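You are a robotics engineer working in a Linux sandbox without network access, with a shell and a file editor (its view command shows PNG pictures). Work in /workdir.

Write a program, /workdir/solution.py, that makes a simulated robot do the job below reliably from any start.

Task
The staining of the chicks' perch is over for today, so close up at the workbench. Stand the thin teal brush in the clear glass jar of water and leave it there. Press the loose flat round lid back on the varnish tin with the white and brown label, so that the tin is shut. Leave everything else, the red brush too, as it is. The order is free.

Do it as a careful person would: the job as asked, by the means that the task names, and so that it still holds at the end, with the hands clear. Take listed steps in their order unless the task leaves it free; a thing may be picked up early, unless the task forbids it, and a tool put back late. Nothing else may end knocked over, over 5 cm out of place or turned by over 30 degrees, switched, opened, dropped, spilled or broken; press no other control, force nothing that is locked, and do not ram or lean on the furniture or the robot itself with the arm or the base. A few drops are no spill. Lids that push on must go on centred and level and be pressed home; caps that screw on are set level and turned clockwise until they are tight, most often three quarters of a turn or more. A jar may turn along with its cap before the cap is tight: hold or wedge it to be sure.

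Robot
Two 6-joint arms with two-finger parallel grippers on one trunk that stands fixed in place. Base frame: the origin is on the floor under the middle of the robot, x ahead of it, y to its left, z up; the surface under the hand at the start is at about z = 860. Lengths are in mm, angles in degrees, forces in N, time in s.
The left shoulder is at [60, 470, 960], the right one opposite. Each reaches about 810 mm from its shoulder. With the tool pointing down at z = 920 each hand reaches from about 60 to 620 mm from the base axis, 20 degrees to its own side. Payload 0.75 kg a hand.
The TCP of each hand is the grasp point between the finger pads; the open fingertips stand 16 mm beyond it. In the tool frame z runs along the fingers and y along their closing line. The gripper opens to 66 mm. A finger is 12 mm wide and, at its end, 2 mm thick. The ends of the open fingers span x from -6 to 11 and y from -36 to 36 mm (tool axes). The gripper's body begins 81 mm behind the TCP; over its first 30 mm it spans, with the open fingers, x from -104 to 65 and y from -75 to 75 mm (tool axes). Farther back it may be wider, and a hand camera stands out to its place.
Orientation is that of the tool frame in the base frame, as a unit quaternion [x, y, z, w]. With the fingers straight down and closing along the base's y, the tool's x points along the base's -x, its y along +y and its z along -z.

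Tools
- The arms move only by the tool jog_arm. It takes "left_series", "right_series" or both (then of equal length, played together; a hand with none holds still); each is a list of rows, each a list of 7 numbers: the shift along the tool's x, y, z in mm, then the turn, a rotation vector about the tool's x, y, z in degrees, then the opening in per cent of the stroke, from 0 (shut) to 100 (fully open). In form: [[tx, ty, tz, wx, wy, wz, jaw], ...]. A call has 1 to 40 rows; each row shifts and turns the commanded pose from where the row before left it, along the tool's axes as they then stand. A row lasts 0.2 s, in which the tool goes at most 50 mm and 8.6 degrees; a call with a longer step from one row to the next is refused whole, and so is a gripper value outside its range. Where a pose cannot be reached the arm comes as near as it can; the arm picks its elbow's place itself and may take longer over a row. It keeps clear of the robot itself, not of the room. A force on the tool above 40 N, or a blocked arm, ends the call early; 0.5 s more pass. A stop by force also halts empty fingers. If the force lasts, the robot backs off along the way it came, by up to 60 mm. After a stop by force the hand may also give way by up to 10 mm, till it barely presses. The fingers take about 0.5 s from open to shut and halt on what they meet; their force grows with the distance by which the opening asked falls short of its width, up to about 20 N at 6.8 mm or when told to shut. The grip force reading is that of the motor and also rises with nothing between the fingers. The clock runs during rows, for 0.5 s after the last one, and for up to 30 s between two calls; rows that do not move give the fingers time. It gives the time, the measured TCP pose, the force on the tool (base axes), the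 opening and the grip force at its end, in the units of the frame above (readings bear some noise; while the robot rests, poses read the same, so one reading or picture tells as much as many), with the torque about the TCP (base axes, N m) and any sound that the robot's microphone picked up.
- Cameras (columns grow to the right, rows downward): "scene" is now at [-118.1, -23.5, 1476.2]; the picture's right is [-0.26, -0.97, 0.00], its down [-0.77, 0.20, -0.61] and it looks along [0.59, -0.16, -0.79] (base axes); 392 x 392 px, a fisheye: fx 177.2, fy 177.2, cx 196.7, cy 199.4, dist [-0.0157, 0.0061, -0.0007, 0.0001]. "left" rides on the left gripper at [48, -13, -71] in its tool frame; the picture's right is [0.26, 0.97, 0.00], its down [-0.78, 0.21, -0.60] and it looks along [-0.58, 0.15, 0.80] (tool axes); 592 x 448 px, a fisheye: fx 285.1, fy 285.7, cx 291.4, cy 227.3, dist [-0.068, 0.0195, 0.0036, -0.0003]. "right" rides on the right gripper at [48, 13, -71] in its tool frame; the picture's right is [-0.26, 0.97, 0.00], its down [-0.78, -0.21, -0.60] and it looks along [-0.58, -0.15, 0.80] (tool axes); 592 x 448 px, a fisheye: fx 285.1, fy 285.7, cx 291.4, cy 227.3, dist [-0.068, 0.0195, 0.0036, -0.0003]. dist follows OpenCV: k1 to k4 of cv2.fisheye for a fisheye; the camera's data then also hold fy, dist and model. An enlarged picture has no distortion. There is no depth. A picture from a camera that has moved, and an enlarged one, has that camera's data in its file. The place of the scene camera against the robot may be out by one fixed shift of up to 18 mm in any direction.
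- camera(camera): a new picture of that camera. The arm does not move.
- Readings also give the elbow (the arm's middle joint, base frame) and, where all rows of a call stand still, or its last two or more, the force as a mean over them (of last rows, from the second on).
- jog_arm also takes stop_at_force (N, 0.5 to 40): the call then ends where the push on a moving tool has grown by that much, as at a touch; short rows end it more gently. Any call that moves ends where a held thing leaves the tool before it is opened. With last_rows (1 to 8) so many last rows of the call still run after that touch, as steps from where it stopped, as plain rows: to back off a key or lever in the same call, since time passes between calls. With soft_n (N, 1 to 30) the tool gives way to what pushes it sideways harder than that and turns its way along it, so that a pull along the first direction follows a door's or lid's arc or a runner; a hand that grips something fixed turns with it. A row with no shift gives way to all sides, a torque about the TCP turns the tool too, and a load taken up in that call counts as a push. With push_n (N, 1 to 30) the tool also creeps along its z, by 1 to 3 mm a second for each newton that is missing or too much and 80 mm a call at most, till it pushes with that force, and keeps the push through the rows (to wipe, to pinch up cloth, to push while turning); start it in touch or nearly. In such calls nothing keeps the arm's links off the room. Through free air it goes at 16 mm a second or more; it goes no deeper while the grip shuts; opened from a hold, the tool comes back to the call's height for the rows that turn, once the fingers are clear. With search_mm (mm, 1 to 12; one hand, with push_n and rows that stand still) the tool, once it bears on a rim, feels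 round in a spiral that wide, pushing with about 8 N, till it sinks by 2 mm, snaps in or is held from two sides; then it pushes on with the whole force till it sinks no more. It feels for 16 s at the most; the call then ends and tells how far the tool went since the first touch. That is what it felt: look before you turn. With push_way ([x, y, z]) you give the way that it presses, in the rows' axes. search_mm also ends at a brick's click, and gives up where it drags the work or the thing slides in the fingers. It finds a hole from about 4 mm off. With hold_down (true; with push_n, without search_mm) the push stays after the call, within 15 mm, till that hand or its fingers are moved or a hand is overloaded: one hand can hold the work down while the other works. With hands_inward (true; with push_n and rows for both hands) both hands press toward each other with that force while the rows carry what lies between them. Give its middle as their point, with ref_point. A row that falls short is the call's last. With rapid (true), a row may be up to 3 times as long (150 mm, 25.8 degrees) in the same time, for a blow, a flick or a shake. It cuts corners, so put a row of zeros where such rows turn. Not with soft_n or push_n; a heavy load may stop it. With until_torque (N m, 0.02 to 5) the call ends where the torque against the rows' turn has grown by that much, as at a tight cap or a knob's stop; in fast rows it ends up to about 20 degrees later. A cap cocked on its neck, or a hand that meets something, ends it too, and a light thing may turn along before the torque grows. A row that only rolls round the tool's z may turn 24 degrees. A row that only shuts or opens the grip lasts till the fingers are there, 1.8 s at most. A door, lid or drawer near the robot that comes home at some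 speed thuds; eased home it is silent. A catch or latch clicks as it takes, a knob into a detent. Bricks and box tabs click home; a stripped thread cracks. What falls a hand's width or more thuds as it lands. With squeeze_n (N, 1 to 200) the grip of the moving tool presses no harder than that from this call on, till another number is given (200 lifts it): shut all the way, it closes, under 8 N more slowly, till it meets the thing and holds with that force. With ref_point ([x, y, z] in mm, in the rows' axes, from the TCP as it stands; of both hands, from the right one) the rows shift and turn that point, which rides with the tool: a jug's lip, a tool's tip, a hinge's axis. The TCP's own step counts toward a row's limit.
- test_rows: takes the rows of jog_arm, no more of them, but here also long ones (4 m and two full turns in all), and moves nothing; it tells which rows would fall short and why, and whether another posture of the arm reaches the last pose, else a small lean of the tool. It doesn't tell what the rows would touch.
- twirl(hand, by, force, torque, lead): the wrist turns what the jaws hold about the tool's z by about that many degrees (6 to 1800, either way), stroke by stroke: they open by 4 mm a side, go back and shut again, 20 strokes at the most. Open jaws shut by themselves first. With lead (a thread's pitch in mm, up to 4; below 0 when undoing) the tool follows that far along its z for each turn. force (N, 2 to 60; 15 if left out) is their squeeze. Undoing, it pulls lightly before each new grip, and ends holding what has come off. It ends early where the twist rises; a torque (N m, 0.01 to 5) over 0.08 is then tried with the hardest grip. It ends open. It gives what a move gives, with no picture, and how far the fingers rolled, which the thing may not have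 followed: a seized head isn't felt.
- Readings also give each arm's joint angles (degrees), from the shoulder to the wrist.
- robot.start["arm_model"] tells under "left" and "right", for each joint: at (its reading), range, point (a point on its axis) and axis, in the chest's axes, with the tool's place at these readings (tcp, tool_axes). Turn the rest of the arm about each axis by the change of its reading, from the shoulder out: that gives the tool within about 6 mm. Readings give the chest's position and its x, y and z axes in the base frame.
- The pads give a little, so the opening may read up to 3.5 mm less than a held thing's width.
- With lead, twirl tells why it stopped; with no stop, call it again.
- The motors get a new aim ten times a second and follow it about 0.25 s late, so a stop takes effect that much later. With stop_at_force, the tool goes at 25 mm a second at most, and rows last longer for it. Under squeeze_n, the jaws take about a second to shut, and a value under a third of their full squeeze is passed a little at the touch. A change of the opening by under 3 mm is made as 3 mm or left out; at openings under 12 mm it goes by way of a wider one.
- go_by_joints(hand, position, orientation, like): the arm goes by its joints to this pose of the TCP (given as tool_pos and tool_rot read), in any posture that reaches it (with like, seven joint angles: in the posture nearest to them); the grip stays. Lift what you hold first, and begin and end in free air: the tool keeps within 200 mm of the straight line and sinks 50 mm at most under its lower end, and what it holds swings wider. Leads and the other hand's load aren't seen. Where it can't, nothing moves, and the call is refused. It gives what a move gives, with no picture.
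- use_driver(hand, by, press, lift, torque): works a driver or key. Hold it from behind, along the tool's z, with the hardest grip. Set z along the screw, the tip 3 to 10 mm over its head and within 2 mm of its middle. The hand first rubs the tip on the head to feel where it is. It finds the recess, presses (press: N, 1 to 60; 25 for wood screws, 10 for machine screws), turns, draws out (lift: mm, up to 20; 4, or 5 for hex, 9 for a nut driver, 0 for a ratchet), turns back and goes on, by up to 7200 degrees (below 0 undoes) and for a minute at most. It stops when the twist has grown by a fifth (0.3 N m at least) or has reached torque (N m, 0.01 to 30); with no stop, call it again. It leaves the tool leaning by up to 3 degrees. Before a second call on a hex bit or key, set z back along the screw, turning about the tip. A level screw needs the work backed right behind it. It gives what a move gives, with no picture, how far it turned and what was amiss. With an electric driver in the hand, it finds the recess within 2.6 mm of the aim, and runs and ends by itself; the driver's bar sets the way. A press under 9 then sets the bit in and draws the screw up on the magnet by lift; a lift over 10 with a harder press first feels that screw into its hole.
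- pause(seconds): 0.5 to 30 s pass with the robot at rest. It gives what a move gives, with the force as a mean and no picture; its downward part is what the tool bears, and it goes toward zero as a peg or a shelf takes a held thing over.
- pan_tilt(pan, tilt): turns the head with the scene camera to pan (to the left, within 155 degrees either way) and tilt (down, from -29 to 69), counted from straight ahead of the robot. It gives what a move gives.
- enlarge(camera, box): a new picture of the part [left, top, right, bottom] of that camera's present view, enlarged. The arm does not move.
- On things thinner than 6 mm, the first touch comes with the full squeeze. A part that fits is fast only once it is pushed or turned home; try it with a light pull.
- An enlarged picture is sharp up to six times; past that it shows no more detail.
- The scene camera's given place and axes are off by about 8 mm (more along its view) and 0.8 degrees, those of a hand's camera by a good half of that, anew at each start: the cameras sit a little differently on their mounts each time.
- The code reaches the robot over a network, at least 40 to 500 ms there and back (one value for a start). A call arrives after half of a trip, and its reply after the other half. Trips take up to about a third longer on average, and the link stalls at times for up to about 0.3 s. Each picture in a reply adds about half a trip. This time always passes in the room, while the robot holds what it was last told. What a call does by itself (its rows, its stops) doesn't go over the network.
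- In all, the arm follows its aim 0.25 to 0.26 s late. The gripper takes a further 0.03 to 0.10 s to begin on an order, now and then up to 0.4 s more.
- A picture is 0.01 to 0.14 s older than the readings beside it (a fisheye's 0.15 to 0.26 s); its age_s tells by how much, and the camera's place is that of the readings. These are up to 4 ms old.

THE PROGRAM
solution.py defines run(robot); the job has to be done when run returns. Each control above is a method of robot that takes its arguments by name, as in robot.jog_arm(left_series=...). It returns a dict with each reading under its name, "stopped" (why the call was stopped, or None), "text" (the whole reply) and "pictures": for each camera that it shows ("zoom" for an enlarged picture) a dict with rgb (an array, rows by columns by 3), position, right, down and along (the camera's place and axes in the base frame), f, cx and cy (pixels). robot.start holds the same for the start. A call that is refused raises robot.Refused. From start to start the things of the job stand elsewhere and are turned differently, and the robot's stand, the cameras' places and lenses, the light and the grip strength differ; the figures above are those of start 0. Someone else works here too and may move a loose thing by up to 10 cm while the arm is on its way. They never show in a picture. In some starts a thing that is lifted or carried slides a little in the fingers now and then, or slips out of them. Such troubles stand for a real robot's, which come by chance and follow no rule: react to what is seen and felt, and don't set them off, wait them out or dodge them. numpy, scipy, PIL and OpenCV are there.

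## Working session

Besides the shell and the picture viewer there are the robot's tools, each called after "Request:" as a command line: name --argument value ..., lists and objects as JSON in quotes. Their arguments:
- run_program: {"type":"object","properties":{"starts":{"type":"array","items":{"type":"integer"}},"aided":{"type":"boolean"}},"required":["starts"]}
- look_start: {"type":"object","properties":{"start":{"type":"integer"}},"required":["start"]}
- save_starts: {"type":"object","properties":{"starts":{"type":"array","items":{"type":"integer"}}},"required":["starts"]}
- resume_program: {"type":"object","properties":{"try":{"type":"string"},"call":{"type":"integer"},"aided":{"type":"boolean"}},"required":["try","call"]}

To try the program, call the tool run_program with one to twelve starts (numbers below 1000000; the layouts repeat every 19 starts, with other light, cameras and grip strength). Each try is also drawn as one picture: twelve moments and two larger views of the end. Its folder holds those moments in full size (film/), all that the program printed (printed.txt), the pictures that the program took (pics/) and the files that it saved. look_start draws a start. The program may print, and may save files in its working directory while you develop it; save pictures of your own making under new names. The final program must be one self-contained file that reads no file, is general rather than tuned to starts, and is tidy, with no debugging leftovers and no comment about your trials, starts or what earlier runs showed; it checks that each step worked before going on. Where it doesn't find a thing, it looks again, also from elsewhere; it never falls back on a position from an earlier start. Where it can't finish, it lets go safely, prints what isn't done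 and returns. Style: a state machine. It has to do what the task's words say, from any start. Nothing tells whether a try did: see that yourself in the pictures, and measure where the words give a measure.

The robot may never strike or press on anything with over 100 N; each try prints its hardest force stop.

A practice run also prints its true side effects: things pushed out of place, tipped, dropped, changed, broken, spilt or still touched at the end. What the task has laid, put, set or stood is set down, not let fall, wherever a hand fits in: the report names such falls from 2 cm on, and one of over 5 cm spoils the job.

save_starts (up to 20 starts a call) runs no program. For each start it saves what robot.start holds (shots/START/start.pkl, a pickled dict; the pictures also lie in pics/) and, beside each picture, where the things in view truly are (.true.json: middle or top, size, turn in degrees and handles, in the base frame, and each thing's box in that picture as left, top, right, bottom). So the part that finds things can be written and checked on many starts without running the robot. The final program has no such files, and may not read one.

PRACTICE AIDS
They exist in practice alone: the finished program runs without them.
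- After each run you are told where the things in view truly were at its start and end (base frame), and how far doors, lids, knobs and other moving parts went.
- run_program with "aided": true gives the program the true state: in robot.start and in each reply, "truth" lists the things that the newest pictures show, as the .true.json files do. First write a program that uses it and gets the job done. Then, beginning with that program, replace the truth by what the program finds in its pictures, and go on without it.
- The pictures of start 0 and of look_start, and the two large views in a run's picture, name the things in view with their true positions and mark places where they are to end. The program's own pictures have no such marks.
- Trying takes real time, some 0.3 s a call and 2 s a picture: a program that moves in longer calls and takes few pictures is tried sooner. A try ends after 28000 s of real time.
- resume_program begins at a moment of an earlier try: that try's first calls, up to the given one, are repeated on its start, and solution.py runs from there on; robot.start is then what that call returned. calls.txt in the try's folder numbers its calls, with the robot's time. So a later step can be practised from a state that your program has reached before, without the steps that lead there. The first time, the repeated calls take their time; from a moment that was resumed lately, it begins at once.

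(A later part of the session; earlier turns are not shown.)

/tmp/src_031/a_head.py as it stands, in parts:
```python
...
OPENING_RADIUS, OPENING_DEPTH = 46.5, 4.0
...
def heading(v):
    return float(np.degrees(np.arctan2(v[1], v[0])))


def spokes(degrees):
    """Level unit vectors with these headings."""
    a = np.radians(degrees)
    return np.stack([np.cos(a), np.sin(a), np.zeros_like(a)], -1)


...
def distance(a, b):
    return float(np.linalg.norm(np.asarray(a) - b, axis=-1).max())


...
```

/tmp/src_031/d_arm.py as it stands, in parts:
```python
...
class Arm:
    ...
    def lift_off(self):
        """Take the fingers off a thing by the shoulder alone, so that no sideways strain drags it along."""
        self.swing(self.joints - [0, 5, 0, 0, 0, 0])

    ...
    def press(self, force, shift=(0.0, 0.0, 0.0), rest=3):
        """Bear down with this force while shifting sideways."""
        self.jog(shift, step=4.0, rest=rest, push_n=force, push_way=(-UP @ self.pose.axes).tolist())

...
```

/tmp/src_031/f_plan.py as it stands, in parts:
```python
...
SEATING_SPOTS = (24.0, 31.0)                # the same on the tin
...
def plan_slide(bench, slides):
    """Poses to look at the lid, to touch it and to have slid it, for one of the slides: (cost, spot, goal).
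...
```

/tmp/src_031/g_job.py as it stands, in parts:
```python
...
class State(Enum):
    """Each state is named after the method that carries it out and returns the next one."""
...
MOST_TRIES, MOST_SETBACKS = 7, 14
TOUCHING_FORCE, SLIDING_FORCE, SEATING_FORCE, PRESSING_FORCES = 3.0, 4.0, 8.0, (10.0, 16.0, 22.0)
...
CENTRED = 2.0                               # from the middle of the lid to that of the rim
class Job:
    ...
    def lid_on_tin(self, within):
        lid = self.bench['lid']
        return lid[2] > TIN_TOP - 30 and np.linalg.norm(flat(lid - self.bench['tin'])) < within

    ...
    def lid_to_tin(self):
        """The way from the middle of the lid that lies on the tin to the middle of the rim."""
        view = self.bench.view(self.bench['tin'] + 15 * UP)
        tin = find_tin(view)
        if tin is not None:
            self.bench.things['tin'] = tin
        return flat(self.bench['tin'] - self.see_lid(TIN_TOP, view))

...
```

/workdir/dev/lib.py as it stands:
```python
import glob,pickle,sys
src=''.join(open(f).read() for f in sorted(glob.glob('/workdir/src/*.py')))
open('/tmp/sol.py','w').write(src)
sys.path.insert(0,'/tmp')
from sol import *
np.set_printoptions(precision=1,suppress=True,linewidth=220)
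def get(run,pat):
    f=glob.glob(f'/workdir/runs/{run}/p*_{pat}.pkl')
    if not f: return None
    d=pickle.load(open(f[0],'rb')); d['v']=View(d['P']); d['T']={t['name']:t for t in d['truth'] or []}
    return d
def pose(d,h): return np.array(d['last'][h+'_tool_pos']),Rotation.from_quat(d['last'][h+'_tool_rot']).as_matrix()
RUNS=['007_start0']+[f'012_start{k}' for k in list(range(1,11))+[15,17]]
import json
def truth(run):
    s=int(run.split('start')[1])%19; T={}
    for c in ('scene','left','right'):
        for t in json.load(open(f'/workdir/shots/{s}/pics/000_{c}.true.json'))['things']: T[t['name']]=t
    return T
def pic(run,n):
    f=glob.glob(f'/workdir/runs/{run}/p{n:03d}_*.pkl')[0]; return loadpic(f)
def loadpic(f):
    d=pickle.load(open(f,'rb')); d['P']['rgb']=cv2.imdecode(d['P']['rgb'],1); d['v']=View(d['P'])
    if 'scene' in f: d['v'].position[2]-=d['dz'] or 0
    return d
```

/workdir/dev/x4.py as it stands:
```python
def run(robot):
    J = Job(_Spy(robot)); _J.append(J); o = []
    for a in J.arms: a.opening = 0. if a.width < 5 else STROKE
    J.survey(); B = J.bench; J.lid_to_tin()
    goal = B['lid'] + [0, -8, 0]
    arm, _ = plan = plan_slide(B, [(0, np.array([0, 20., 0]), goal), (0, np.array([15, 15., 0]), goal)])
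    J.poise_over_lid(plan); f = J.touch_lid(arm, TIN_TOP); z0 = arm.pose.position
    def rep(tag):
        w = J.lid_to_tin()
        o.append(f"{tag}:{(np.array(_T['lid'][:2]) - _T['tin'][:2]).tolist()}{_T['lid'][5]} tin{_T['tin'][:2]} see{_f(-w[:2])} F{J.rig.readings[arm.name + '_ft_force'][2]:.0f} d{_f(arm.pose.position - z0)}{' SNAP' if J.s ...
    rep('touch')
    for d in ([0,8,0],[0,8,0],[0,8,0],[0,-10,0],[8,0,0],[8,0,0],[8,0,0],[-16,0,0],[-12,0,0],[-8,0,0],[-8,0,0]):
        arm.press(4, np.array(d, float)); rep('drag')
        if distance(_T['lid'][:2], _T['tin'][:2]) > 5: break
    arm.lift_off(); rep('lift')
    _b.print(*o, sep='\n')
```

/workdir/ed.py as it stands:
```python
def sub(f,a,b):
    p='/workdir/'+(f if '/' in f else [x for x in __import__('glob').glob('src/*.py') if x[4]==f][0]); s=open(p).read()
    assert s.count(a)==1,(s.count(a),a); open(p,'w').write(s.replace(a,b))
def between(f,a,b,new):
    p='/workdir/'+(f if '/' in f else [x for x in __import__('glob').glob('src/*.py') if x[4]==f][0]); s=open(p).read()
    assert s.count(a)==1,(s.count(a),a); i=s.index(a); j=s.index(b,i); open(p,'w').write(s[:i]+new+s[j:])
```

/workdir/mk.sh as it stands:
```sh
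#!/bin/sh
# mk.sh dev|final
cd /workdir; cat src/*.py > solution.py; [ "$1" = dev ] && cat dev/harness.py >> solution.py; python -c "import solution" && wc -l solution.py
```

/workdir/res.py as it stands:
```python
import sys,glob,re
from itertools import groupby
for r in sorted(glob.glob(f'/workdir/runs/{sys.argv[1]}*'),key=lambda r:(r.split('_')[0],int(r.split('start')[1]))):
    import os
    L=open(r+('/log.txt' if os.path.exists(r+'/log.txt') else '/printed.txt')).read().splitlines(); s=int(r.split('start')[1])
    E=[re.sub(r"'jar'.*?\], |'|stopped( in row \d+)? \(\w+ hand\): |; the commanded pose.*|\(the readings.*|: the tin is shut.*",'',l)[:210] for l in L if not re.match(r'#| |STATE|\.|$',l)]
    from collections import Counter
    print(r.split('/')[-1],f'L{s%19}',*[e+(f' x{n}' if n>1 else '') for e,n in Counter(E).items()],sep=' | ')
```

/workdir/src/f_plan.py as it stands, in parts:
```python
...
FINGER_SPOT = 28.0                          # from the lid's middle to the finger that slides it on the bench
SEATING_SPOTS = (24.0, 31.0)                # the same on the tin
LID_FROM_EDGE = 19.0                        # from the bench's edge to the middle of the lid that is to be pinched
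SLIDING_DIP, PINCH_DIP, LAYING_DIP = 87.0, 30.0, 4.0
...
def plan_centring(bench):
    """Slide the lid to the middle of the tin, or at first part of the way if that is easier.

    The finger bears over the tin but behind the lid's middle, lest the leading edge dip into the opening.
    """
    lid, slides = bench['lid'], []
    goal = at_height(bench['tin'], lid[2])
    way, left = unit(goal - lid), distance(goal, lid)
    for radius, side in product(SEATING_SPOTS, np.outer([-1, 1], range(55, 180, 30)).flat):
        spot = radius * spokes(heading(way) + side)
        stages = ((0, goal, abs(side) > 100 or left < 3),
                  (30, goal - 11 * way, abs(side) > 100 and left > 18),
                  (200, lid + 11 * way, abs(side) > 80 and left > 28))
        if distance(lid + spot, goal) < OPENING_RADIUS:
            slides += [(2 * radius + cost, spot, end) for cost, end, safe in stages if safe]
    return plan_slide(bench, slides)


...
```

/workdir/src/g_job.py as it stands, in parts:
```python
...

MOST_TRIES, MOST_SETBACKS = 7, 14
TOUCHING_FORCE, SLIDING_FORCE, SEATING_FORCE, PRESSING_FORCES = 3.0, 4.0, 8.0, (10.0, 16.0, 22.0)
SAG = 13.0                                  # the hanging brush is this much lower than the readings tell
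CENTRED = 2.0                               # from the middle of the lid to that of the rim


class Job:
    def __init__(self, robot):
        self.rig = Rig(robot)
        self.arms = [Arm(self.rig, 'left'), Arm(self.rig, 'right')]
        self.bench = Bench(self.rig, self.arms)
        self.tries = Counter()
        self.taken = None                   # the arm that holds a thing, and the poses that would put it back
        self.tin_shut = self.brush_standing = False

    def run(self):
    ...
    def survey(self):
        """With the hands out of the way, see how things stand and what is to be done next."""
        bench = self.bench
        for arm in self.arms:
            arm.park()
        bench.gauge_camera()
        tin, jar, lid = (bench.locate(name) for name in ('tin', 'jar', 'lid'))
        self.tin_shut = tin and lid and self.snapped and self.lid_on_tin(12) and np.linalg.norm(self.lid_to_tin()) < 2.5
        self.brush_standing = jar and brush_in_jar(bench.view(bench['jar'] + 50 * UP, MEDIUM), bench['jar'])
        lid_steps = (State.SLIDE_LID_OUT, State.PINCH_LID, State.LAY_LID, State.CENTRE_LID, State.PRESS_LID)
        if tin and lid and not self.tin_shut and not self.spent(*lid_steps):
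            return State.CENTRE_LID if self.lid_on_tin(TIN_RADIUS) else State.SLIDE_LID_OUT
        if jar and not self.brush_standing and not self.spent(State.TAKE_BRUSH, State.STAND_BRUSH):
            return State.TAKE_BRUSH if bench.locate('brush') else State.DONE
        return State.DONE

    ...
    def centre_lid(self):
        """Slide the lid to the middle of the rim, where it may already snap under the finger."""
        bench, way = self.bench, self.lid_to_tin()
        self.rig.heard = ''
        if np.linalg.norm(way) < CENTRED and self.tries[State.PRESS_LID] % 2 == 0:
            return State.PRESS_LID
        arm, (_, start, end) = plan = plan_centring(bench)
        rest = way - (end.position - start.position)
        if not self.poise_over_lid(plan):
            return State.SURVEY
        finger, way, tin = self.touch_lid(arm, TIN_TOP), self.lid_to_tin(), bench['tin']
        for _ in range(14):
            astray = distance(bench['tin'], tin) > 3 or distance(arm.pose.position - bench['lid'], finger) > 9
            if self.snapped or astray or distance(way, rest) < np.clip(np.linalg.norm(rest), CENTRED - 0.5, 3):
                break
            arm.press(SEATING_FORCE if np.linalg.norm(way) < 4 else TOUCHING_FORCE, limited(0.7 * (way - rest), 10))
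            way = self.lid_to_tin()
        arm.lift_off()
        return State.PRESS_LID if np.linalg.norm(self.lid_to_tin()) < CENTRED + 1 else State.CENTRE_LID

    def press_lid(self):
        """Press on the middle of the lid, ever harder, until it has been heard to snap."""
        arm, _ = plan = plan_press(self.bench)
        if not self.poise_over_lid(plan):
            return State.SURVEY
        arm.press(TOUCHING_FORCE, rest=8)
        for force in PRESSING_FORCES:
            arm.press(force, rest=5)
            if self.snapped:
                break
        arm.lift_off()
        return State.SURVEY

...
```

```bash
cd /workdir; cat src/b_view.py src/c_find.py
```

```text
# ---------------------------------------------------------------- pictures

# Channels are weights on the logarithms of red, green and blue.
SHADE = (1 / 3, 1 / 3, 1 / 3)
WHITENESS = (0.0, 0.0, 1.0)
WARMTH = (1.0, 0.0, -1.0)                   # high on varnish, middling on wood, none on metal
COOLNESS = (-1.0, 0.0, 1.0)
TEAL = (-1.0, 0.5, 0.5)
GOLD = (0.0, 1.0, -1.0)

Outline = namedtuple('Outline', 'points along falls channel')


class View:
    """A picture with the place, axes and lens of its camera."""

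    def __init__(self, picture):
        self.rgb = cv2.GaussianBlur(np.asarray(picture['rgb'], np.float32), (0, 0), 0.7) + 12.0
        self.position = np.array(picture['position'], float)
        self.axes = np.column_stack([picture[k] for k in ('right', 'down', 'along')]).astype(float)
        self.focal = np.array([picture['f'], picture.get('fy', picture['f'])], float)
        self.middle = np.array([picture['cx'], picture['cy']], float)
        self.fisheye = picture['dist'] if picture.get('model') == 'fisheye' else None
        self.size = np.array(self.rgb.shape[1::-1])

    def project(self, points):
        local = (np.asarray(points, float) - self.position) @ self.axes
        if self.fisheye is None:
            gain = 1.0 / np.maximum(local[..., 2], 1e-3)
        else:
            radius = np.hypot(local[..., 0], local[..., 1]) + 1e-9
            angle = np.arctan2(radius, local[..., 2])
            gain = angle * np.polyval([*self.fisheye[::-1], 1.0], angle ** 2) / radius
        return self.middle + self.focal * local[..., :2] * gain[..., None]

    def rays(self, pixels):
        xy = (np.asarray(pixels, float) - self.middle) / self.focal
        return unit(np.concatenate([xy, np.ones_like(xy[..., :1])], -1)) @ self.axes.T

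    def on_plane(self, pixels, z):
        """Where pixels of an enlarged picture lie on the level plane at height z."""
        rays = self.rays(pixels)
        return self.position + rays * ((z - self.position[2]) / np.minimum(rays[..., 2:], -0.05))

    def levelled(self, point, z):
        """The point at height z that looks the same as the given one."""
        return self.on_plane(self.project(point), z)

    def read(self, image, points):
        """Values of an image of this view at a 2-D array of points; NaN outside it."""
        return lookup(image, self.project(points))

    def channel(self, weights):
        return np.log(self.rgb) @ np.asarray(weights, np.float32)


def lookup(image, pixels):
    pixels = np.clip(pixels, -10, 10000).astype(np.float32)
    return cv2.remap(np.asarray(image, np.float32), pixels[..., 0], pixels[..., 1], cv2.INTER_LINEAR,
                     borderMode=cv2.BORDER_CONSTANT, borderValue=(np.nan,) * 4)


def circle(centre, radius, degrees, channel, toward=None):
    """Outline of a level circle; the channel falls outward, or else toward the given way."""
    outward = spokes(degrees)
    falls = outward if toward is None else np.tile(toward, (len(degrees), 1))
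    return Outline(centre + radius * outward, spokes(degrees + 90), falls, np.tile(channel, (len(degrees), 1)))


def segment(start, end, toward, count, channel):
    start, end = np.asarray(start, float), np.asarray(end, float)
    points = start + np.outer((np.arange(count) + 0.5) / count, end - start)
    return Outline(points, *(np.tile(np.asarray(v, float), (count, 1)) for v in (unit(end - start), toward, channel)))


def joined(outlines):
    return Outline(*(np.concatenate(arrays) for arrays in zip(*outlines)))


def placed(outline, position, axes):
    return Outline(position + outline.points @ axes.T, outline.along @ axes.T, outline.falls @ axes.T, outline.channel)


def leaning(tilt):
    return turn('x', tilt[0]) @ turn('y', tilt[1])


def picture_normals(view, outline):
    pixels = view.project(outline.points)
    normals = unit(view.project(outline.points + 0.1 * outline.along) - pixels)[:, ::-1] * [1, -1]
    way = view.project(outline.points + 0.1 * outline.falls) - pixels
    return pixels, normals * np.sign(np.sum(normals * way, 1))[:, None]


def fit_outline(view, model, guess, spread, reaches, contrast):
    """Move a model until its outline lies on the picture's edges.

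    model(x) gives the outline, spread is the doubt about each entry of the guess and
    reaches are the search widths in pixels, one for each round. Returns x and, for each
    point of the outline, whether an edge bears it out.
    """
    x = guess = np.asarray(guess, float)
    for reach in reaches:
        outline = model(x)
        pixels, normals = picture_normals(view, outline)
        steps = np.arange(-np.ceil(reach) - 2, np.ceil(reach) + 2.01, 0.5)
        colours = lookup(view.rgb, pixels[:, None] + steps[None, :, None] * normals[:, None])
        colours = np.log(colours) if reach > 4 else colours / colours.mean(1, keepdims=True)
        profile = np.einsum('nsc,nc->ns', colours, outline.channel)
        fall = np.nan_to_num(profile[:, :-6] - profile[:, 6:])
        steps = steps[3:-3]
        best = 1 + np.argmax((fall * (1 - 0.4 * (steps / steps[-1]) ** 2))[:, 1:-1], 1)
        before, peak, after = (fall[np.arange(len(fall)), best + k] for k in (-1, 0, 1))
        fine = np.clip((after - before) / (2 * np.maximum(2 * peak - before - after, 1e-6)), -1, 1)
        edges = pixels + (steps[best] + 0.5 * fine)[:, None] * normals
        seen = peak > contrast

        def misses(y):
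            return np.sum((view.project(model(y).points) - edges) * normals, 1)

        x = least_squares(lambda y: np.r_[misses(y)[seen], (y - guess) / spread], x,
                          loss='cauchy', f_scale=max(0.6, reach / 6), max_nfev=25).x
    return x, seen & (np.abs(misses(x)) < 1.5)


def best_shifts(view, outline, shifts, gap, cap):
    """Shifts that lay the outline on many edges, judged gap pixels to either side; the best first."""
    normals = gap * picture_normals(view, outline)[1]
    pixels = view.project(outline.points + shifts[:, None])
    colours = np.log(cv2.GaussianBlur(view.rgb, (0, 0), gap / 3))
    fall = np.einsum('snc,nc->sn', lookup(colours, pixels - normals) - lookup(colours, pixels + normals),
                     outline.channel)
    shifts = shifts[np.argsort(-np.clip(np.nan_to_num(fall), -cap / 3, cap).mean(1))]
    while len(shifts):
        yield shifts[0]
        shifts = shifts[np.linalg.norm(shifts - shifts[0], axis=1) > 12]


def lattice(*ranges):
    """All points of a grid, given (start, stop, step) for each axis."""
    axes = [np.arange(start, stop + 1e-6, step) for start, stop, step in ranges]
    return np.stack(np.meshgrid(*axes, indexing='ij'), -1).reshape(-1, len(ranges))


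# ---------------------------------------------------------------- finding things

def blobs(mask, least):
    """Pixel lists of the connected parts of a mask, the largest first."""
    _, labels, stats, _ = cv2.connectedComponentsWithStats(mask.astype(np.uint8))
    areas = stats[:, cv2.CC_STAT_AREA]
    large = [k for k in np.argsort(-areas) if k and areas[k] >= least]
    return [np.argwhere(labels == k)[:, ::-1] for k in large[:15]]


def find_mount_error(view, position, axes, width):
    """Shift of a hand camera against its given place, in tool axes, from the open fingertips."""
    parts = []
    for side in (-1, 1):
        y = side * width / 2
        parts += [segment([5, y, 0], [-5, y, 0], [0, 0, -1], 12, SHADE),
                  segment([5, y + side * 1.4, 0], [10.2, y + side * 7.8, -20], [-1, 0, 0], 16, SHADE),
                  segment([-5, y, 0], [-10.4, y, -20], [1, 0, 0], 16, SHADE)]
    tips = joined(parts)

    def model(shift):
        return placed(tips, position + axes @ (FINGERTIP - shift), axes)

    shifts = lattice((-15, 15, 1), (-15, 15, 1), (-15, 15, 2.5)) @ view.axes.T
    guess = -next(best_shifts(view, model(np.zeros(3)), shifts, 4, 0.3)) @ axes
    shift, held = fit_outline(view, model, guess, 10.0, (6, 3), 0.1)
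    return shift if held.mean() > 0.6 and held.reshape(2, -1).mean(1).min() > 0.4 else None


def orange(rgb):
    """Whether colours are those of the dab of varnish, which is paler in glare."""
    red, green, blue = np.moveaxis(rgb, -1, 0)
    least = np.interp(red, (190, 240), (0.7, 0.25))
    return (np.log(red / blue) > least) & (red > (1 + 0.22 * least) * green) & (red < 2.0 * green)


def fit_dab(view, guess):
    """Pose of a dab at about this place, at the distance its size tells, and how like a dab on bare metal it is."""
    degrees = np.arange(0.0, 360.0, 4.0)

    def ring(x, radius=DAB_RADIUS):
        return placed(circle(np.zeros(3), radius, degrees, WARMTH), x[:3], leaning(x[3:]))

    reach = 0.3 * DAB_RADIUS * view.focal[0] / np.linalg.norm(guess - view.position)
    x, held = fit_outline(view, ring, [*guess, 0, 0], np.array([30, 30, 30, 3, 3]), (reach, reach / 2, 3), 0.18)
    colours = view.read(view.rgb, np.stack([ring(x, radius).points for radius in (6, 13, 20, 27, 34)]))
    signs = held, orange(colours[:2]), np.log(colours[2:]) @ WARMTH < 0.35
    return Pose(x[:3], leaning(x[3:])), np.mean([sign.mean() for sign in signs]) * (np.linalg.norm(x[3:]) < 15)


def find_dab(view, z, doubt, least_likeness=0.73):
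    """Pose of the round dab on the lid, which lies about level within doubt of the height z; or None."""
    for blob in blobs(cv2.morphologyEx(orange(view.rgb).astype(np.uint8), cv2.MORPH_OPEN, np.ones((5, 5))), 60):
        (x, y), radius = cv2.minEnclosingCircle(view.on_plane(blob, z)[:, :2].astype(np.float32))
        if 0.65 < radius / DAB_RADIUS < 1.5:
            dab, likeness = fit_dab(view, np.array([x, y, z]))
            if likeness > least_likeness and abs(dab.position[2] - z) < doubt:
                return dab
    return None


def find_lid(view):
    """Middle of the lid as it lies on the bench or on the tin, or None."""
    halfway = BENCH + TIN_HEIGHT / 2
    dab = find_dab(view, halfway, TIN_HEIGHT / 2 + 40)
    if dab is None:
        return None
    return view.levelled(dab.position, (BENCH if dab.position[2] < halfway else TIN_TOP) + DAB_HEIGHT)


def facing(view, centre, radius):
    """Heading from an upright cylinder to the camera, and half the arc that the camera sees."""
    toward = flat(view.position - centre)
    return heading(toward), np.degrees(np.arccos(min(0.9, radius / np.linalg.norm(toward))))


def scan(view, shape, z, gap, cap):
    """Places at height z, anywhere in the view, where an outline fits; the best first."""
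    middle = view.on_plane(view.size / 2, z)
    gap *= view.focal[0] / np.linalg.norm(middle - view.position)
    step = max(gap, view.size[0] / 150)
    places = view.on_plane(lattice((0, view.size[0], step), (0, view.size[1], step)), z)
    for shift in best_shifts(view, placed(shape(view, middle), middle, np.eye(3)), places - middle, gap, cap):
        yield middle + shift


def tin_outline(view, top):
    """The edges of the tin's label about the middle of its rim: top, both sides, bottom."""
    toward, half = facing(view, top, TIN_RADIUS)
    front = toward + np.linspace(-0.9, 0.9, 24) * half
    sides = [segment(TIN_RADIUS * out - 12 * UP, TIN_RADIUS * out - 64 * UP, out, 24, WHITENESS)
             for out in spokes(toward + np.array([-half, half]))]
    return joined([circle(-LABEL_TOP * UP, TIN_RADIUS, front, WHITENESS, UP), *sides,
                   circle(-LABEL_BOTTOM * UP, TIN_RADIUS, front, WARMTH, -UP)])


def fit_tin(view):
    """Middle of the rim of the tin with the white and brown label, at the distance its size tells, or None."""
    for guess in islice(scan(view, tin_outline, TIN_TOP, 3.0, 0.5), 4):
        x = np.r_[guess, 0, 0]
        scale = view.focal[0] / np.linalg.norm(guess - view.position)
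        for reaches in ((4 * scale, 2 * scale), (3, 2)):
            outline = tin_outline(view, x[:3])
            x, held = fit_outline(view, lambda y: placed(outline, y[:3], leaning(y[3:])), x,
                                  np.array([20, 20, 20, 0.7, 0.7]), reaches, 0.12)
        top, left, right, bottom = held.reshape(4, -1).mean(1)
        if top + left + right + 2 * bottom > 2.9 and bottom > 0.3 and abs(x[2] - TIN_TOP) < 35:
            return x[:3]
    return None


def find_tin(view):
    """Middle of the varnish tin as it stands on the bench, or None."""
    top = fit_tin(view)
    return None if top is None else view.levelled(top, TIN_TOP) - TIN_HEIGHT / 2 * UP


def water_outline(view, foot):
    """The edges of the water in the jar, about the middle of the jar's foot."""
    toward, half = facing(view, foot, WATER_RADIUS)
    arc = np.linspace(-1, 1, 24)
    sides = [segment(WATER_RADIUS * out + JAR_FLOOR * UP, WATER_RADIUS * out + WATER_HEIGHT * UP, out, 8, COOLNESS)
             for out in spokes(toward + np.array([-half, half]))]
    return joined([circle(JAR_FLOOR * UP, WATER_RADIUS, toward + arc * half, COOLNESS),
                   circle(WATER_HEIGHT * UP, WATER_RADIUS, toward + 180 + arc * (180 - half), COOLNESS), *sides])


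def fit_water(view, foot):
    """Middle of the jar, if there is pale blue water at about this place; else None."""
    scale = view.focal[0] / np.linalg.norm(foot - view.position)
    outline = water_outline(view, foot)

    def water(x):
        return placed(outline, at_height(x, BENCH), np.diag(x[[2, 2, 3]]))

    x, held = fit_outline(view, water, [*foot[:2], 1, 1], np.array([10, 10, 0.01, 0.03]), (4 * scale, 4, 3), 0.07)
    border = view.project(water(x).points)
    middle = border.mean(0)
    inside, outside = np.log(lookup(view.rgb, middle + np.multiply.outer([0.8, 1.3], border - middle)))
    watery = ((inside - outside) @ COOLNESS > 0.12) & (inside @ TEAL < 0.4)
    return at_height(x, BENCH + JAR_HEIGHT / 2) if held.mean() + watery.mean() > 1.33 else None


def find_jar(view):
    """Middle of the water jar, or None."""
    fits = (fit_water(view, foot) for foot in islice(scan(view, water_outline, BENCH, 4.0, 0.2), 3))
    return next((jar for jar in fits if jar is not None), None)


def teal_mask(view):
    return (view.channel(TEAL) > 0.65) & (np.abs(view.channel(GOLD) + 0.15) < 0.25)


def main_axis(points):
    """Middle of a cloud of points, its longest way, and each point's place along and across that way."""
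    middle = points.mean(0)
    ways = np.linalg.svd(points - middle, full_matrices=False)[2]
    return middle, ways[0], (points - middle) @ ways[0], (points - middle) @ ways[1]


def find_handles(view):
    """The two ends of each thin teal stick, taken to lie on the bench."""
    found = []
    for blob in blobs(cv2.morphologyEx(teal_mask(view).astype(np.uint8), cv2.MORPH_CLOSE, np.ones((5, 5))), 60):
        middle, way, along, across = main_axis(view.on_plane(blob, BENCH + BRUSH_RADIUS))
        if 35 < np.ptp(along) < 1.25 * HANDLE_LENGTH and across.std() < BRUSH_RADIUS:
            found.append((middle + along.min() * way, middle + along.max() * way))
    return found


def find_brush(view):
    """The two ends of the lying teal brush, that of the handle first, or None."""
    gold = view.channel(GOLD)
    for ends in find_handles(view):
        ways = unit(np.array([ends[0] - ends[1], ends[1] - ends[0]]))
        ferrule = []
        for end, way in zip(ends, ways):
            patch = end + lattice((6, 36, 1), (-6, 6, 1)) @ [way, np.cross(UP, way)]
            ferrule.append(np.nan_to_num(view.read(gold, patch.reshape(31, -1, 3)) - np.median(gold)).max(1).mean())
        k = np.argmax(ferrule)
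        if ferrule[k] > 0.2 + max(ferrule[1 - k], 0.05):
            return ends[k] + np.outer([-HANDLE_LENGTH, BRUSH_LENGTH - HANDLE_LENGTH], ways[k])
    return None


def find_held_brush(view, collar, way):
    """Tip and direction of the hanging brush, given where its handle should end and point; or None."""
    start, end = view.project([collar - HANDLE_LENGTH * way, collar])
    scale = view.focal[0] / np.linalg.norm(collar - view.position)
    across = unit(end - start)[::-1] * [1, -1]
    parts = [blob for blob in blobs(teal_mask(view), 25) if abs((blob.mean(0) - end) @ across) < 60 * scale]
    if not parts:
        return None
    middle, line, along, _ = main_axis(np.concatenate(parts).astype(float))
    if np.ptp(along) < 30 * scale:
        return None
    ends = sorted(middle + np.outer([along.min(), along.max()], line), key=lambda pixel: pixel @ (end - start))
    upper, lower = view.rays(ends)
    normal = unit(np.cross(upper, lower))
    way = unit(way - (way @ normal) * normal)
    collar = view.position + ((collar - view.position) @ lower) * lower
    return collar + (BRUSH_LENGTH - HANDLE_LENGTH - BRUSH_RADIUS) * way, way


def brush_in_jar(view, jar):
    """Whether a teal handle rises from the jar's floor over its rim."""
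    floor = lattice((-36, 36, 6), (-36, 36, 6), (0, 0, 1))
    tips = at_height(jar, BENCH + JAR_FLOOR) + floor[np.linalg.norm(floor, axis=1) < WATER_RADIUS, None]
    rests = at_height(jar, JAR_TOP) + (MOUTH_RADIUS - BRUSH_RADIUS) * spokes(np.arange(0.0, 360.0, 5.0))
    handles = tips[:, :, None] + unit(rests - tips)[:, :, None] * np.linspace(85, BRUSH_LENGTH - 10, 15)[:, None]
    teal = cv2.dilate(teal_mask(view).astype(np.uint8), np.ones((3, 3)))
    return np.nan_to_num(view.read(teal, handles.reshape(-1, 15, 3))).mean(1).max() > 0.7


def find_edge(view, lid):
    """The x of the bench's front edge before the lid, where the top gives way to the darker face, or None."""
    grid = at_height(lid, BENCH) + lattice((-260, 20, 1), (-240, 240, 4), (0, 0, 1)).reshape(281, -1, 3)
    shade = view.read(view.channel(SHADE), grid)
    seen = np.isfinite(shade[6:] - shade[:-6])
    shade = median_filter(np.nan_to_num(shade), (9, 1))
    rise = (shade[6:] - shade[:-6]) * seen
    steps = np.flatnonzero(np.clip(rise, -0.1, 0.2).sum(1) > 0.14 * np.maximum(seen.sum(1), 60))
    if not len(steps):
        return None
    near = np.arange(max(steps[-1] - 6, 0), steps[-1] + 1)
    return grid[3 + near[np.argmax(rise[near].mean(1))], 0, 0]
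```

```bash
cd /workdir && cat show.py; python show.py 4 300 028_start4:113 031_start15:103 029_start1:127 031_start8:133
```

```text
"""show.py cols H run:n,n,n run:n ..."""
import sys,glob,pickle,cv2,numpy as np
cols,H=int(sys.argv[1]),int(sys.argv[2]); ims=[]
for a in sys.argv[3:]:
    r,ns=a.split(':')
    for n in ns.split(','):
        f=sorted(glob.glob(f'/workdir/runs/{r}/p{int(n):03d}_*.pkl'))[-1]; im=cv2.imdecode(pickle.load(open(f,'rb'))['P']['rgb'],1)[...,::-1]
        im=cv2.resize(im,(H,H),interpolation=cv2.INTER_AREA if H<len(im) else cv2.INTER_CUBIC); cv2.putText(im,f.split('/')[-2]+':'+n,(3,14),0,.45,(0,255,255),1); ims.append(im)
ims+=[ims[0]*0]*(-len(ims)%cols)
cv2.imwrite('/workdir/v/a.png',np.vstack([np.hstack(ims[k:k+cols]) for k in range(0,len(ims),cols)]))
```

View /workdir/v/a.png

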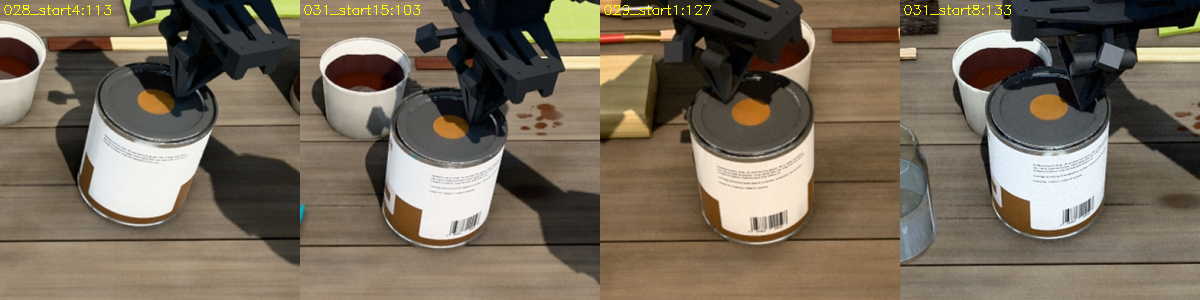

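```bash
cd /workdir && python - <<'E'
from ed import *
sub('f',"SEATING_SPOTS = (24.0, 31.0)                # the same on the tin\n","SEATING_SPOT = 17.0                         # the same on the tin, where only a push near the middle seats it\n")
between('f',"    for radius, side in product(SEATING_SPOTS","    return plan_slide(bench, slides)","""    stages = [(0, goal, [SEATING_SPOT], (125, 150, 175) if left > 3 else range(25, 180, 25))]
    if left > 18:
        stages.append((60, goal - 11 * way, (24, 31), (115, 145, 175)))
    if left > 28:
        stages.append((230, lid + 11 * way, (24, 31), (85, 115, 145, 175)))
    for cost, end, radii, sides in stages:
        for radius, side in product(radii, np.outer([-1, 1], sides).flat):
            spot = radius * spokes(heading(way) + side)
            if distance(lid + spot, goal) < OPENING_RADIUS:
                slides.append((cost + 2 * radius, spot, end))
""")
sub('g',"3.0, 4.0, 8.0, (10.0, 16.0, 22.0)","3.0, 4.0, 8.0, (15.0, 21.0)")
sub('g',"SAG = 13.0 ","SAG = 9.0  ")
sub('g',"CENTRED = 2.0                               # from the middle of the lid to that of the rim\n",
"CENTRED, SEAT_PLAY = 2.0, 5.0               # from the middle of the lid to that of the rim: aimed for, and at most\n")
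sub('g',"        self.tin_shut = self.brush_standing = False\n","        self.lid_pressed = self.tin_shut = self.brush_standing = False\n")
sub('g',"tin and lid and self.snapped and self.lid_on_tin(12) and np.linalg.norm(self.lid_to_tin()) < 2.5","tin and lid and self.lid_pressed and self.snapped and self.lid_on_tin(SEAT_PLAY)")
sub('g',"""        self.rig.heard = ''
        if np.linalg.norm(way) < CENTRED and self.tries[State.PRESS_LID] % 2 == 0:
            return State.PRESS_LID
""","""        if not self.lid_on_tin(SEAT_PLAY):
            self.rig.heard = ''
        if self.snapped or (self.lid_on_tin(CENTRED) and not self.lid_pressed):
            return State.PRESS_LID
        self.lid_pressed = False
""")
sub('g',"""        arm.lift_off()
        return State.PRESS_LID if np.linalg.norm(self.lid_to_tin()) < CENTRED + 1 else State.CENTRE_LID
""","""        if self.lid_on_tin(SEAT_PLAY):
            arm.press(SEATING_FORCE, rest=5)
        arm.lift_off()
        return State.CENTRE_LID
""")
sub('g',"""        arm.lift_off()
        return State.SURVEY
""","""        self.lid_pressed = True
        arm.lift_off()
        return State.SURVEY
""")
sub('g','"""Press on the middle of the lid, ever harder, until it has been heard to snap."""','"""Press firmly on the middle of the lid, and harder if it has not yet been heard to snap."""')
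sub('g',"MOST_TRIES, MOST_SETBACKS = 7, 14","MOST_TRIES, MOST_SETBACKS = 9, 14")
E
./mk.sh dev; cat dev/plans.py | head -30
```

```text
1379 solution.py
import sys,time; sys.path.insert(0,'/workdir/dev')
from lib import *
Arm.joints=property(lambda s:np.array([0,0,90,0,70,0]))
class O: position=np.array([-110,0,1480.])
def mk(s):
    T=truth(f'start{s}'); arms=[Arm(None,'left'),Arm(None,'right')]; b=Bench(None,arms); b.overview=O
    br=T['teal brush']; b.things=dict(tin=np.array(T['wood varnish tin']['centre']),jar=np.array(T['water jar']['centre']),lid=np.array(T['lid']['centre']),brush=br['centre']+np.outer([-99.5,99.5],spokes(br['yaw'])))
    return b
def d(p):
    z=p.poses[1].axes[:,2]; q=p.arm.joints_at(p.poses[1])
    return f'{p.arm.name[0]} az{heading(z):.0f} dip{-np.degrees(np.arcsin(np.clip(z[2],-1,1))):.0f} q{q[3:].round().astype(int).tolist()}'
import sol
_bp=sol.best_plan; CR=[0]
def bp(options,walls,openings,purpose):
    p=_bp(options,walls,openings,purpose); o=[o for o in options if o[1] is p.arm and o[2][1].axes is p.poses[1].axes][0]; CR[0]=(o[0],min(clearance(a,b,walls) for a,b in zip(o[2],openings))); return p
sol.best_plan=bp
def allplans(b,edge):
    o=[]
    def t(f):
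        try: p=f(); o.append(d(p).replace(', ',',')+' c%.0f/%.0f'%CR[0]); return p
        except Setback as e: o.append('FAIL '+str(e)[29:])
    p=t(lambda:plan_grasp(b))
    if p:
        ax=p.poses[1].axes; way=unit(b['brush'][1]-b['brush'][0]); p.arm.load=np.array([3.5,0,11])+np.outer([-32,167],unit(way@ax*[1,0,1])); t(lambda:plan_standing(b,p.arm))
    g=b['lid'].copy(); g[0]=edge+19
    t(lambda:plan_slide_out(b,g)); b.things['lid']=g
    p=t(lambda:plan_pinch(b))
    if p:
        p.arm.load=np.array([[0,0,49.5]]); p=t(lambda:plan_laying(b,p.arm))
        if p: b.things['lid']=laying_place(b['tin'],p.poses[0].axes)-3*UP; p=t(lambda:plan_centring(b))
```

Request:
run_program --starts '[20,27,33,19,21,22,23,24]' --aided true

```text
start 20: the program ran to its end; ended at 326 s after 235 calls; force stops 0; side effects: none; picture: runs/039_start20/film.png
truly, at the start (base frame, mm): teal brush middle [270.0, 246.0, 865.0], turned -134.0 degrees; water jar middle [423.0, 247.0, 915.0], turned 178.0 degrees; wood varnish tin middle [409.0, 37.0, 918.0], turned 165.0 degrees; open stain tin middle [550.0, -340.0, 918.0], turned -90.0 degrees; lid middle [290.0, -40.0, 862.0], turned -90.0 degrees; stain cup middle [560.0, 30.0, 896.0], turned -90.0 degrees; short perch rail middle [535.0, 460.0, 879.0], turned -89.0 degrees
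truly, at the end (base frame, mm): teal brush middle [427.0, 230.0, 951.0], turned 111.0 degrees; water jar middle [423.0, 247.0, 915.0], turned 178.0 degrees; wood varnish tin middle [409.0, 37.0, 918.0], turned 165.0 degrees; short perch rail middle [535.0, 460.0, 879.0], turned -89.0 degrees; open stain tin middle [550.0, -340.0, 918.0], turned -90.0 degrees; middle bench drawer middle [416.0, 370.0, 730.0], slid to 0.0 (shut 0.0, open 330.0)
truly, parts that move: middle bench drawer slides from 0 (shut) to 330 (open) mm: 0 at the start, 0 to 0 on the way, 0 at the end; right bench drawer slides from 0 (shut) to 330 (open) mm: 0 at the start, 0 to 0 on the way, 0 at the end

start 27: the program ran to its end; ended at 178 s after 176 calls; force stops 0; side effects: none; picture: runs/039_start27/film.png
truly, at the start (base frame, mm): teal brush middle [344.0, 323.0, 865.0], turned -15.0 degrees; water jar middle [399.0, 130.0, 915.0], turned -8.0 degrees; wood varnish tin middle [443.0, -14.0, 918.0], turned -177.0 degrees; open stain tin middle [550.0, -340.0, 918.0], turned -90.0 degrees; lid middle [290.0, -40.0, 862.0], turned -90.0 degrees; stain cup middle [560.0, 30.0, 896.0], turned -90.0 degrees; short perch rail middle [535.0, 460.0, 879.0], turned -89.0 degrees
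truly, at the end (base frame, mm): teal brush middle [401.0, 112.0, 952.0], turned 80.0 degrees; water jar middle [399.0, 130.0, 915.0], turned -8.0 degrees; wood varnish tin middle [443.0, -14.0, 918.0], turned -177.0 degrees; short perch rail middle [535.0, 460.0, 879.0], turned -89.0 degrees; open stain tin middle [550.0, -340.0, 918.0], turned -90.0 degrees; middle bench drawer middle [416.0, 370.0, 730.0], slid to 0.0 (shut 0.0, open 330.0)
truly, parts that move: middle bench drawer slides from 0 (shut) to 330 (open) mm: 0 at the start, 0 to 0 on the way, 0 at the end; right bench drawer slides from 0 (shut) to 330 (open) mm: 0 at the start, 0 to 0 on the way, 0 at the end

start 33: the program ran to its end; ended at 311 s after 228 calls; force stops 0; side effects: none; picture: runs/039_start33/film.png
truly, at the start (base frame, mm): teal brush middle [334.0, 332.0, 865.0], turned -173.0 degrees; water jar middle [410.0, 200.0, 915.0], turned -19.0 degrees; wood varnish tin middle [424.0, -183.0, 918.0], turned -140.0 degrees; lid middle [290.0, -90.0, 862.0], turned -90.0 degrees; stain cup middle [560.0, -20.0, 896.0], turned -90.0 degrees
truly, at the end (base frame, mm): teal brush middle [421.0, 184.0, 955.0], turned 129.0 degrees; water jar middle [410.0, 200.0, 915.0], turned -19.0 degrees; wood varnish tin middle [425.0, -183.0, 918.0], turned -140.0 degrees; lid middle [425.0, -183.0, 979.0], turned -69.0 degrees; open stain tin middle [550.0, -390.0, 918.0], turned -90.0 degrees; short perch rail middle [535.0, 410.0, 879.0], turned -89.0 degrees
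truly, parts that move: right bench drawer slides from 0 (shut) to 330 (open) mm: 0 at the start, 0 to 0 on the way, 0 at the end; middle bench drawer slides from 0 (shut) to 330 (open) mm: 0 at the start, 0 to 0 on the way, 0 at the end; left bench drawer slides from 0 (shut) to 330 (open) mm: 0 at the start, 0 to 0 on the way, 0 at the end; drill chuck turns from 0 (shut) to 360 (open) degrees: 0 at the start, 0 to 0 on the way, 0 at the end

start 19: the program ran to its end; ended at 259 s after 275 calls; force stops 0; side effects: none; picture: runs/039_start19/film.png
truly, at the start (base frame, mm): teal brush middle [302.0, 244.0, 865.0], turned -90.0 degrees; water jar middle [415.0, 93.0, 915.0], turned 65.0 degrees; wood varnish tin middle [408.0, -257.0, 918.0], turned 91.0 degrees; lid middle [290.0, -140.0, 862.0], turned -90.0 degrees; stain cup middle [560.0, -70.0, 896.0], turned -90.0 degrees
truly, at the end (base frame, mm): teal brush middle [409.0, 76.0, 952.0], turned 54.0 degrees; water jar middle [415.0, 93.0, 915.0], turned 65.0 degrees; wood varnish tin middle [408.0, -257.0, 918.0], turned 91.0 degrees; open stain tin middle [550.0, -440.0, 918.0], turned -90.0 degrees; short perch rail middle [535.0, 360.0, 879.0], turned -89.0 degrees; lid middle [230.0, -141.0, 862.0], turned -91.0 degrees
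truly, parts that move: right bench drawer slides from 0 (shut) to 330 (open) mm: 0 at the start, 0 to 0 on the way, 0 at the end; middle bench drawer slides from 0 (shut) to 330 (open) mm: 0 at the start, 0 to 0 on the way, 0 at the end

start 21: the program ran to its end; ended at 231 s after 233 calls; force stops 0; side effects: none; picture: runs/039_start21/film.png
truly, at the start (base frame, mm): teal brush middle [256.0, 140.0, 865.0], turned 125.0 degrees; water jar middle [414.0, 111.0, 915.0], turned -163.0 degrees; wood varnish tin middle [457.0, -210.0, 918.0], turned -73.0 degrees; lid middle [290.0, -140.0, 862.0], turned -90.0 degrees; short perch rail middle [535.0, 360.0, 879.0], turned -89.0 degrees; stain cup middle [560.0, -70.0, 896.0], turned -90.0 degrees; open stain tin middle [550.0, -440.0, 918.0], turned -90.0 degrees; right bench drawer middle [416.0, -190.0, 730.0], slid to 0.0 (shut 0.0, open 330.0)
truly, at the end (base frame, mm): teal brush middle [401.0, 114.0, 964.0], turned -35.0 degrees; water jar middle [414.0, 111.0, 915.0], turned -163.0 degrees; wood varnish tin middle [458.0, -210.0, 918.0], turned -73.0 degrees; open stain tin middle [550.0, -440.0, 918.0], turned -90.0 degrees; lid middle [458.0, -210.0, 979.0], turned -69.0 degrees; short perch rail middle [535.0, 360.0, 879.0], turned -89.0 degrees
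truly, parts that move: right bench drawer slides from 0 (shut) to 330 (open) mm: 0 at the start, 0 to 0 on the way, 0 at the end; middle bench drawer slides from 0 (shut) to 330 (open) mm: 0 at the start, 0 to 0 on the way, 0 at the end

start 22: the program ran to its end; ended at 189 s after 182 calls; force stops 0; side effects: none; picture: runs/039_start22/film.png
truly, at the start (base frame, mm): teal brush middle [276.0, 166.0, 865.0], turned 94.0 degrees; water jar middle [414.0, 99.0, 915.0], turned -38.0 degrees; wood varnish tin middle [424.0, -155.0, 918.0], turned 173.0 degrees; lid middle [290.0, -90.0, 862.0], turned -90.0 degrees; stain cup middle [560.0, -20.0, 896.0], turned -90.0 degrees; open stain tin middle [550.0, -390.0, 918.0], turned -90.0 degrees; right bench drawer middle [416.0, -140.0, 730.0], slid to 0.0 (shut 0.0, open 330.0)
truly, at the end (base frame, mm): teal brush middle [399.0, 80.0, 959.0], turned 62.0 degrees; water jar middle [414.0, 99.0, 915.0], turned -38.0 degrees; wood varnish tin middle [425.0, -155.0, 918.0], turned 174.0 degrees; open stain tin middle [550.0, -390.0, 918.0], turned -90.0 degrees; short perch rail middle [535.0, 410.0, 879.0], turned -89.0 degrees; lid middle [425.0, -155.0, 979.0], turned -67.0 degrees
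truly, parts that move: right bench drawer slides from 0 (shut) to 330 (open) mm: 0 at the start, 0 to 0 on the way, 0 at the end; middle bench drawer slides from 0 (shut) to 330 (open) mm: 0 at the start, 0 to 0 on the way, 0 at the end

start 23: the program ran to its end; ended at 220 s after 172 calls; force stops 0; side effects: none; picture: runs/039_start23/film.png
truly, at the start (base frame, mm): teal brush middle [339.0, 216.0, 865.0], turned -169.0 degrees; water jar middle [408.0, 15.0, 915.0], turned 55.0 degrees; wood varnish tin middle [431.0, -200.0, 918.0], turned 11.0 degrees; lid middle [290.0, -140.0, 862.0], turned -90.0 degrees; stain cup middle [560.0, -70.0, 896.0], turned -90.0 degrees; open stain tin middle [550.0, -440.0, 918.0], turned -90.0 degrees; right bench drawer middle [416.0, -190.0, 730.0], slid to 0.0 (shut 0.0, open 330.0)
truly, at the end (base frame, mm): teal brush middle [400.0, -9.0, 959.0], turned 81.0 degrees; water jar middle [408.0, 15.0, 915.0], turned 55.0 degrees; wood varnish tin middle [432.0, -200.0, 918.0], turned 11.0 degrees; lid middle [432.0, -200.0, 979.0], turned -71.0 degrees; open stain tin middle [550.0, -440.0, 918.0], turned -90.0 degrees; short perch rail middle [535.0, 360.0, 879.0], turned -89.0 degrees
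truly, parts that move: right bench drawer slides from 0 (shut) to 330 (open) mm: 0 at the start, 0 to 0 on the way, 0 at the end; middle bench drawer slides from 0 (shut) to 330 (open) mm: 0 at the start, 0 to 0 on the way, 0 at the end

start 24: the program ran to its end; ended at 238 s after 217 calls; force stops 0; side effects: none; picture: runs/039_start24/film.png
truly, at the start (base frame, mm): teal brush middle [265.0, 128.0, 865.0], turned -112.0 degrees; water jar middle [410.0, 153.0, 915.0], turned 66.0 degrees; wood varnish tin middle [492.0, -177.0, 918.0], turned -78.0 degrees; lid middle [290.0, -90.0, 862.0], turned -90.0 degrees; open stain tin middle [550.0, -390.0, 918.0], turned -90.0 degrees; stain cup middle [560.0, -20.0, 896.0], turned -90.0 degrees; right bench drawer middle [416.0, -140.0, 730.0], slid to 0.0 (shut 0.0, open 330.0)
truly, at the end (base frame, mm): teal brush middle [426.0, 140.0, 954.0], turned 114.0 degrees; water jar middle [410.0, 153.0, 915.0], turned 66.0 degrees; wood varnish tin middle [492.0, -177.0, 918.0], turned -78.0 degrees; open stain tin middle [550.0, -390.0, 918.0], turned -90.0 degrees; short perch rail middle [535.0, 410.0, 879.0], turned -89.0 degrees; lid middle [492.0, -177.0, 979.0], turned -67.0 degrees
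truly, parts that move: right bench drawer slides from 0 (shut) to 330 (open) mm: 0 at the start, 0 to 0 on the way, 0 at the end; middle bench drawer slides from 0 (shut) to 330 (open) mm: 0 at the start, 0 to 0 on the way, 0 at the end
```

```bash
cd /workdir; python res.py 039; python dev/fing.py $(ls runs | grep ^039) | cut -c1-200
```

```text
039_start19 | L0 | slide_lid_out: the hand does not see the lid x2 | pinch_lid: the hand does not see the lid x7 | slide_lid_out: tried too often | Not done: the lid is not pressed home on the varnish tin. | END {survey: 12, slide_lid_out: 10, recover: 10, pinch_lid: 7} {br: [409, 76, 952, 54, 59, 864], tin: [408, -257, 918, 91, 0], lid: [230, -141, 862, -91, 0, 860]}
039_start20 | L1 | Done | END {survey: 3, centre_lid: 3, stand_brush: 4} {br: [427, 230, 951, 111, 59, 864], tin: [409, 37, 918, 165, 0], lid: [409, 37, 979, -132, 0, 978]}
039_start21 | L2 | take_brush: the brush has been moved | Done | END {survey: 4, centre_lid: 3, take_brush: 2} {br: [401, 114, 964, -35, 90, 865], tin: [458, -210, 918, -73, 0], lid: [458, -210, 979, -69, 0, 978]}
039_start22 | L3 | Done | END {survey: 3, centre_lid: 2} {br: [399, 80, 959, 62, 70, 864], tin: [425, -155, 918, 174, 0], lid: [425, -155, 979, -67, 0, 978]}
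039_start23 | L4 | Done | END {survey: 3, centre_lid: 2} {br: [400, -9, 959, 81, 70, 864], tin: [432, -200, 918, 11, 0], lid: [432, -200, 979, -71, 0, 978]}
039_start24 | L5 | Done | END {survey: 3, centre_lid: 3} {br: [426, 140, 954, 114, 63, 864], tin: [492, -177, 918, -78, 0], lid: [492, -177, 979, -67, 0, 978]}
039_start27 | L8 | Done | END {survey: 3, centre_lid: 2} {br: [401, 112, 952, 80, 60, 864], tin: [443, -14, 918, -177, 0], lid: [443, -14, 979, -51, 0, 978]}
039_start33 | L14 | take_brush: the brush has been moved | stand_brush: go_by_joints was stopped: the held thing left the tool | Done | END {survey: 5, centre_lid: 2, take_brush: 3, recover: 2, stand_brush: 2} {br: [421, 184, 955, 129, 77, 864], tin: [425, -183, 918, -140, 0], lid: [425, -183, 979, -69, 0, 978]}
039_start19
039_start20 | f3 o3 r13 F21 | f8 o1 r13 F25 SNAP
039_start21 | f3 o0 r18 F16 SNAP
039_start22 | f3 o3 r15 F17 | f3 o2 r15 F11 | f8 o1 r15 F20 SNAP
039_start23 | f3 o4 r16 F15 | f8 o2 r15 F20 SNAP
039_start24 | f3 o3 r14 F16 | f8 o1 r14 F23 SNAP
039_start27 | f3 o5 r16 F23 | f3 o2 r16 F22 SNAP
039_start33 | f3 o4 r14 F14 | f8 o1 r15 F20 SNAP
```

```bash
cd /workdir; grep 'fix_lid' runs/039_start19/log.txt | grep pic | cut -d' ' -f1 | tr '\n' ' '; N=$(grep 'fix_lid' runs/039_start19/log.txt | grep pic | cut -d' ' -f1 | tr -d '#' | head -15 | tr '\n' ',' | sed 's/,$//'); python show.py 5 240 039_start19:$N
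```

```text
#31 #33 #35 #53 #55 #57 #75 #77 #97 #99 #101 #117 #119 #121 #137 #139 #141 #157 #159 #161 #177 #179 #181 #197 #199 #201 #217 #219 #221 
```

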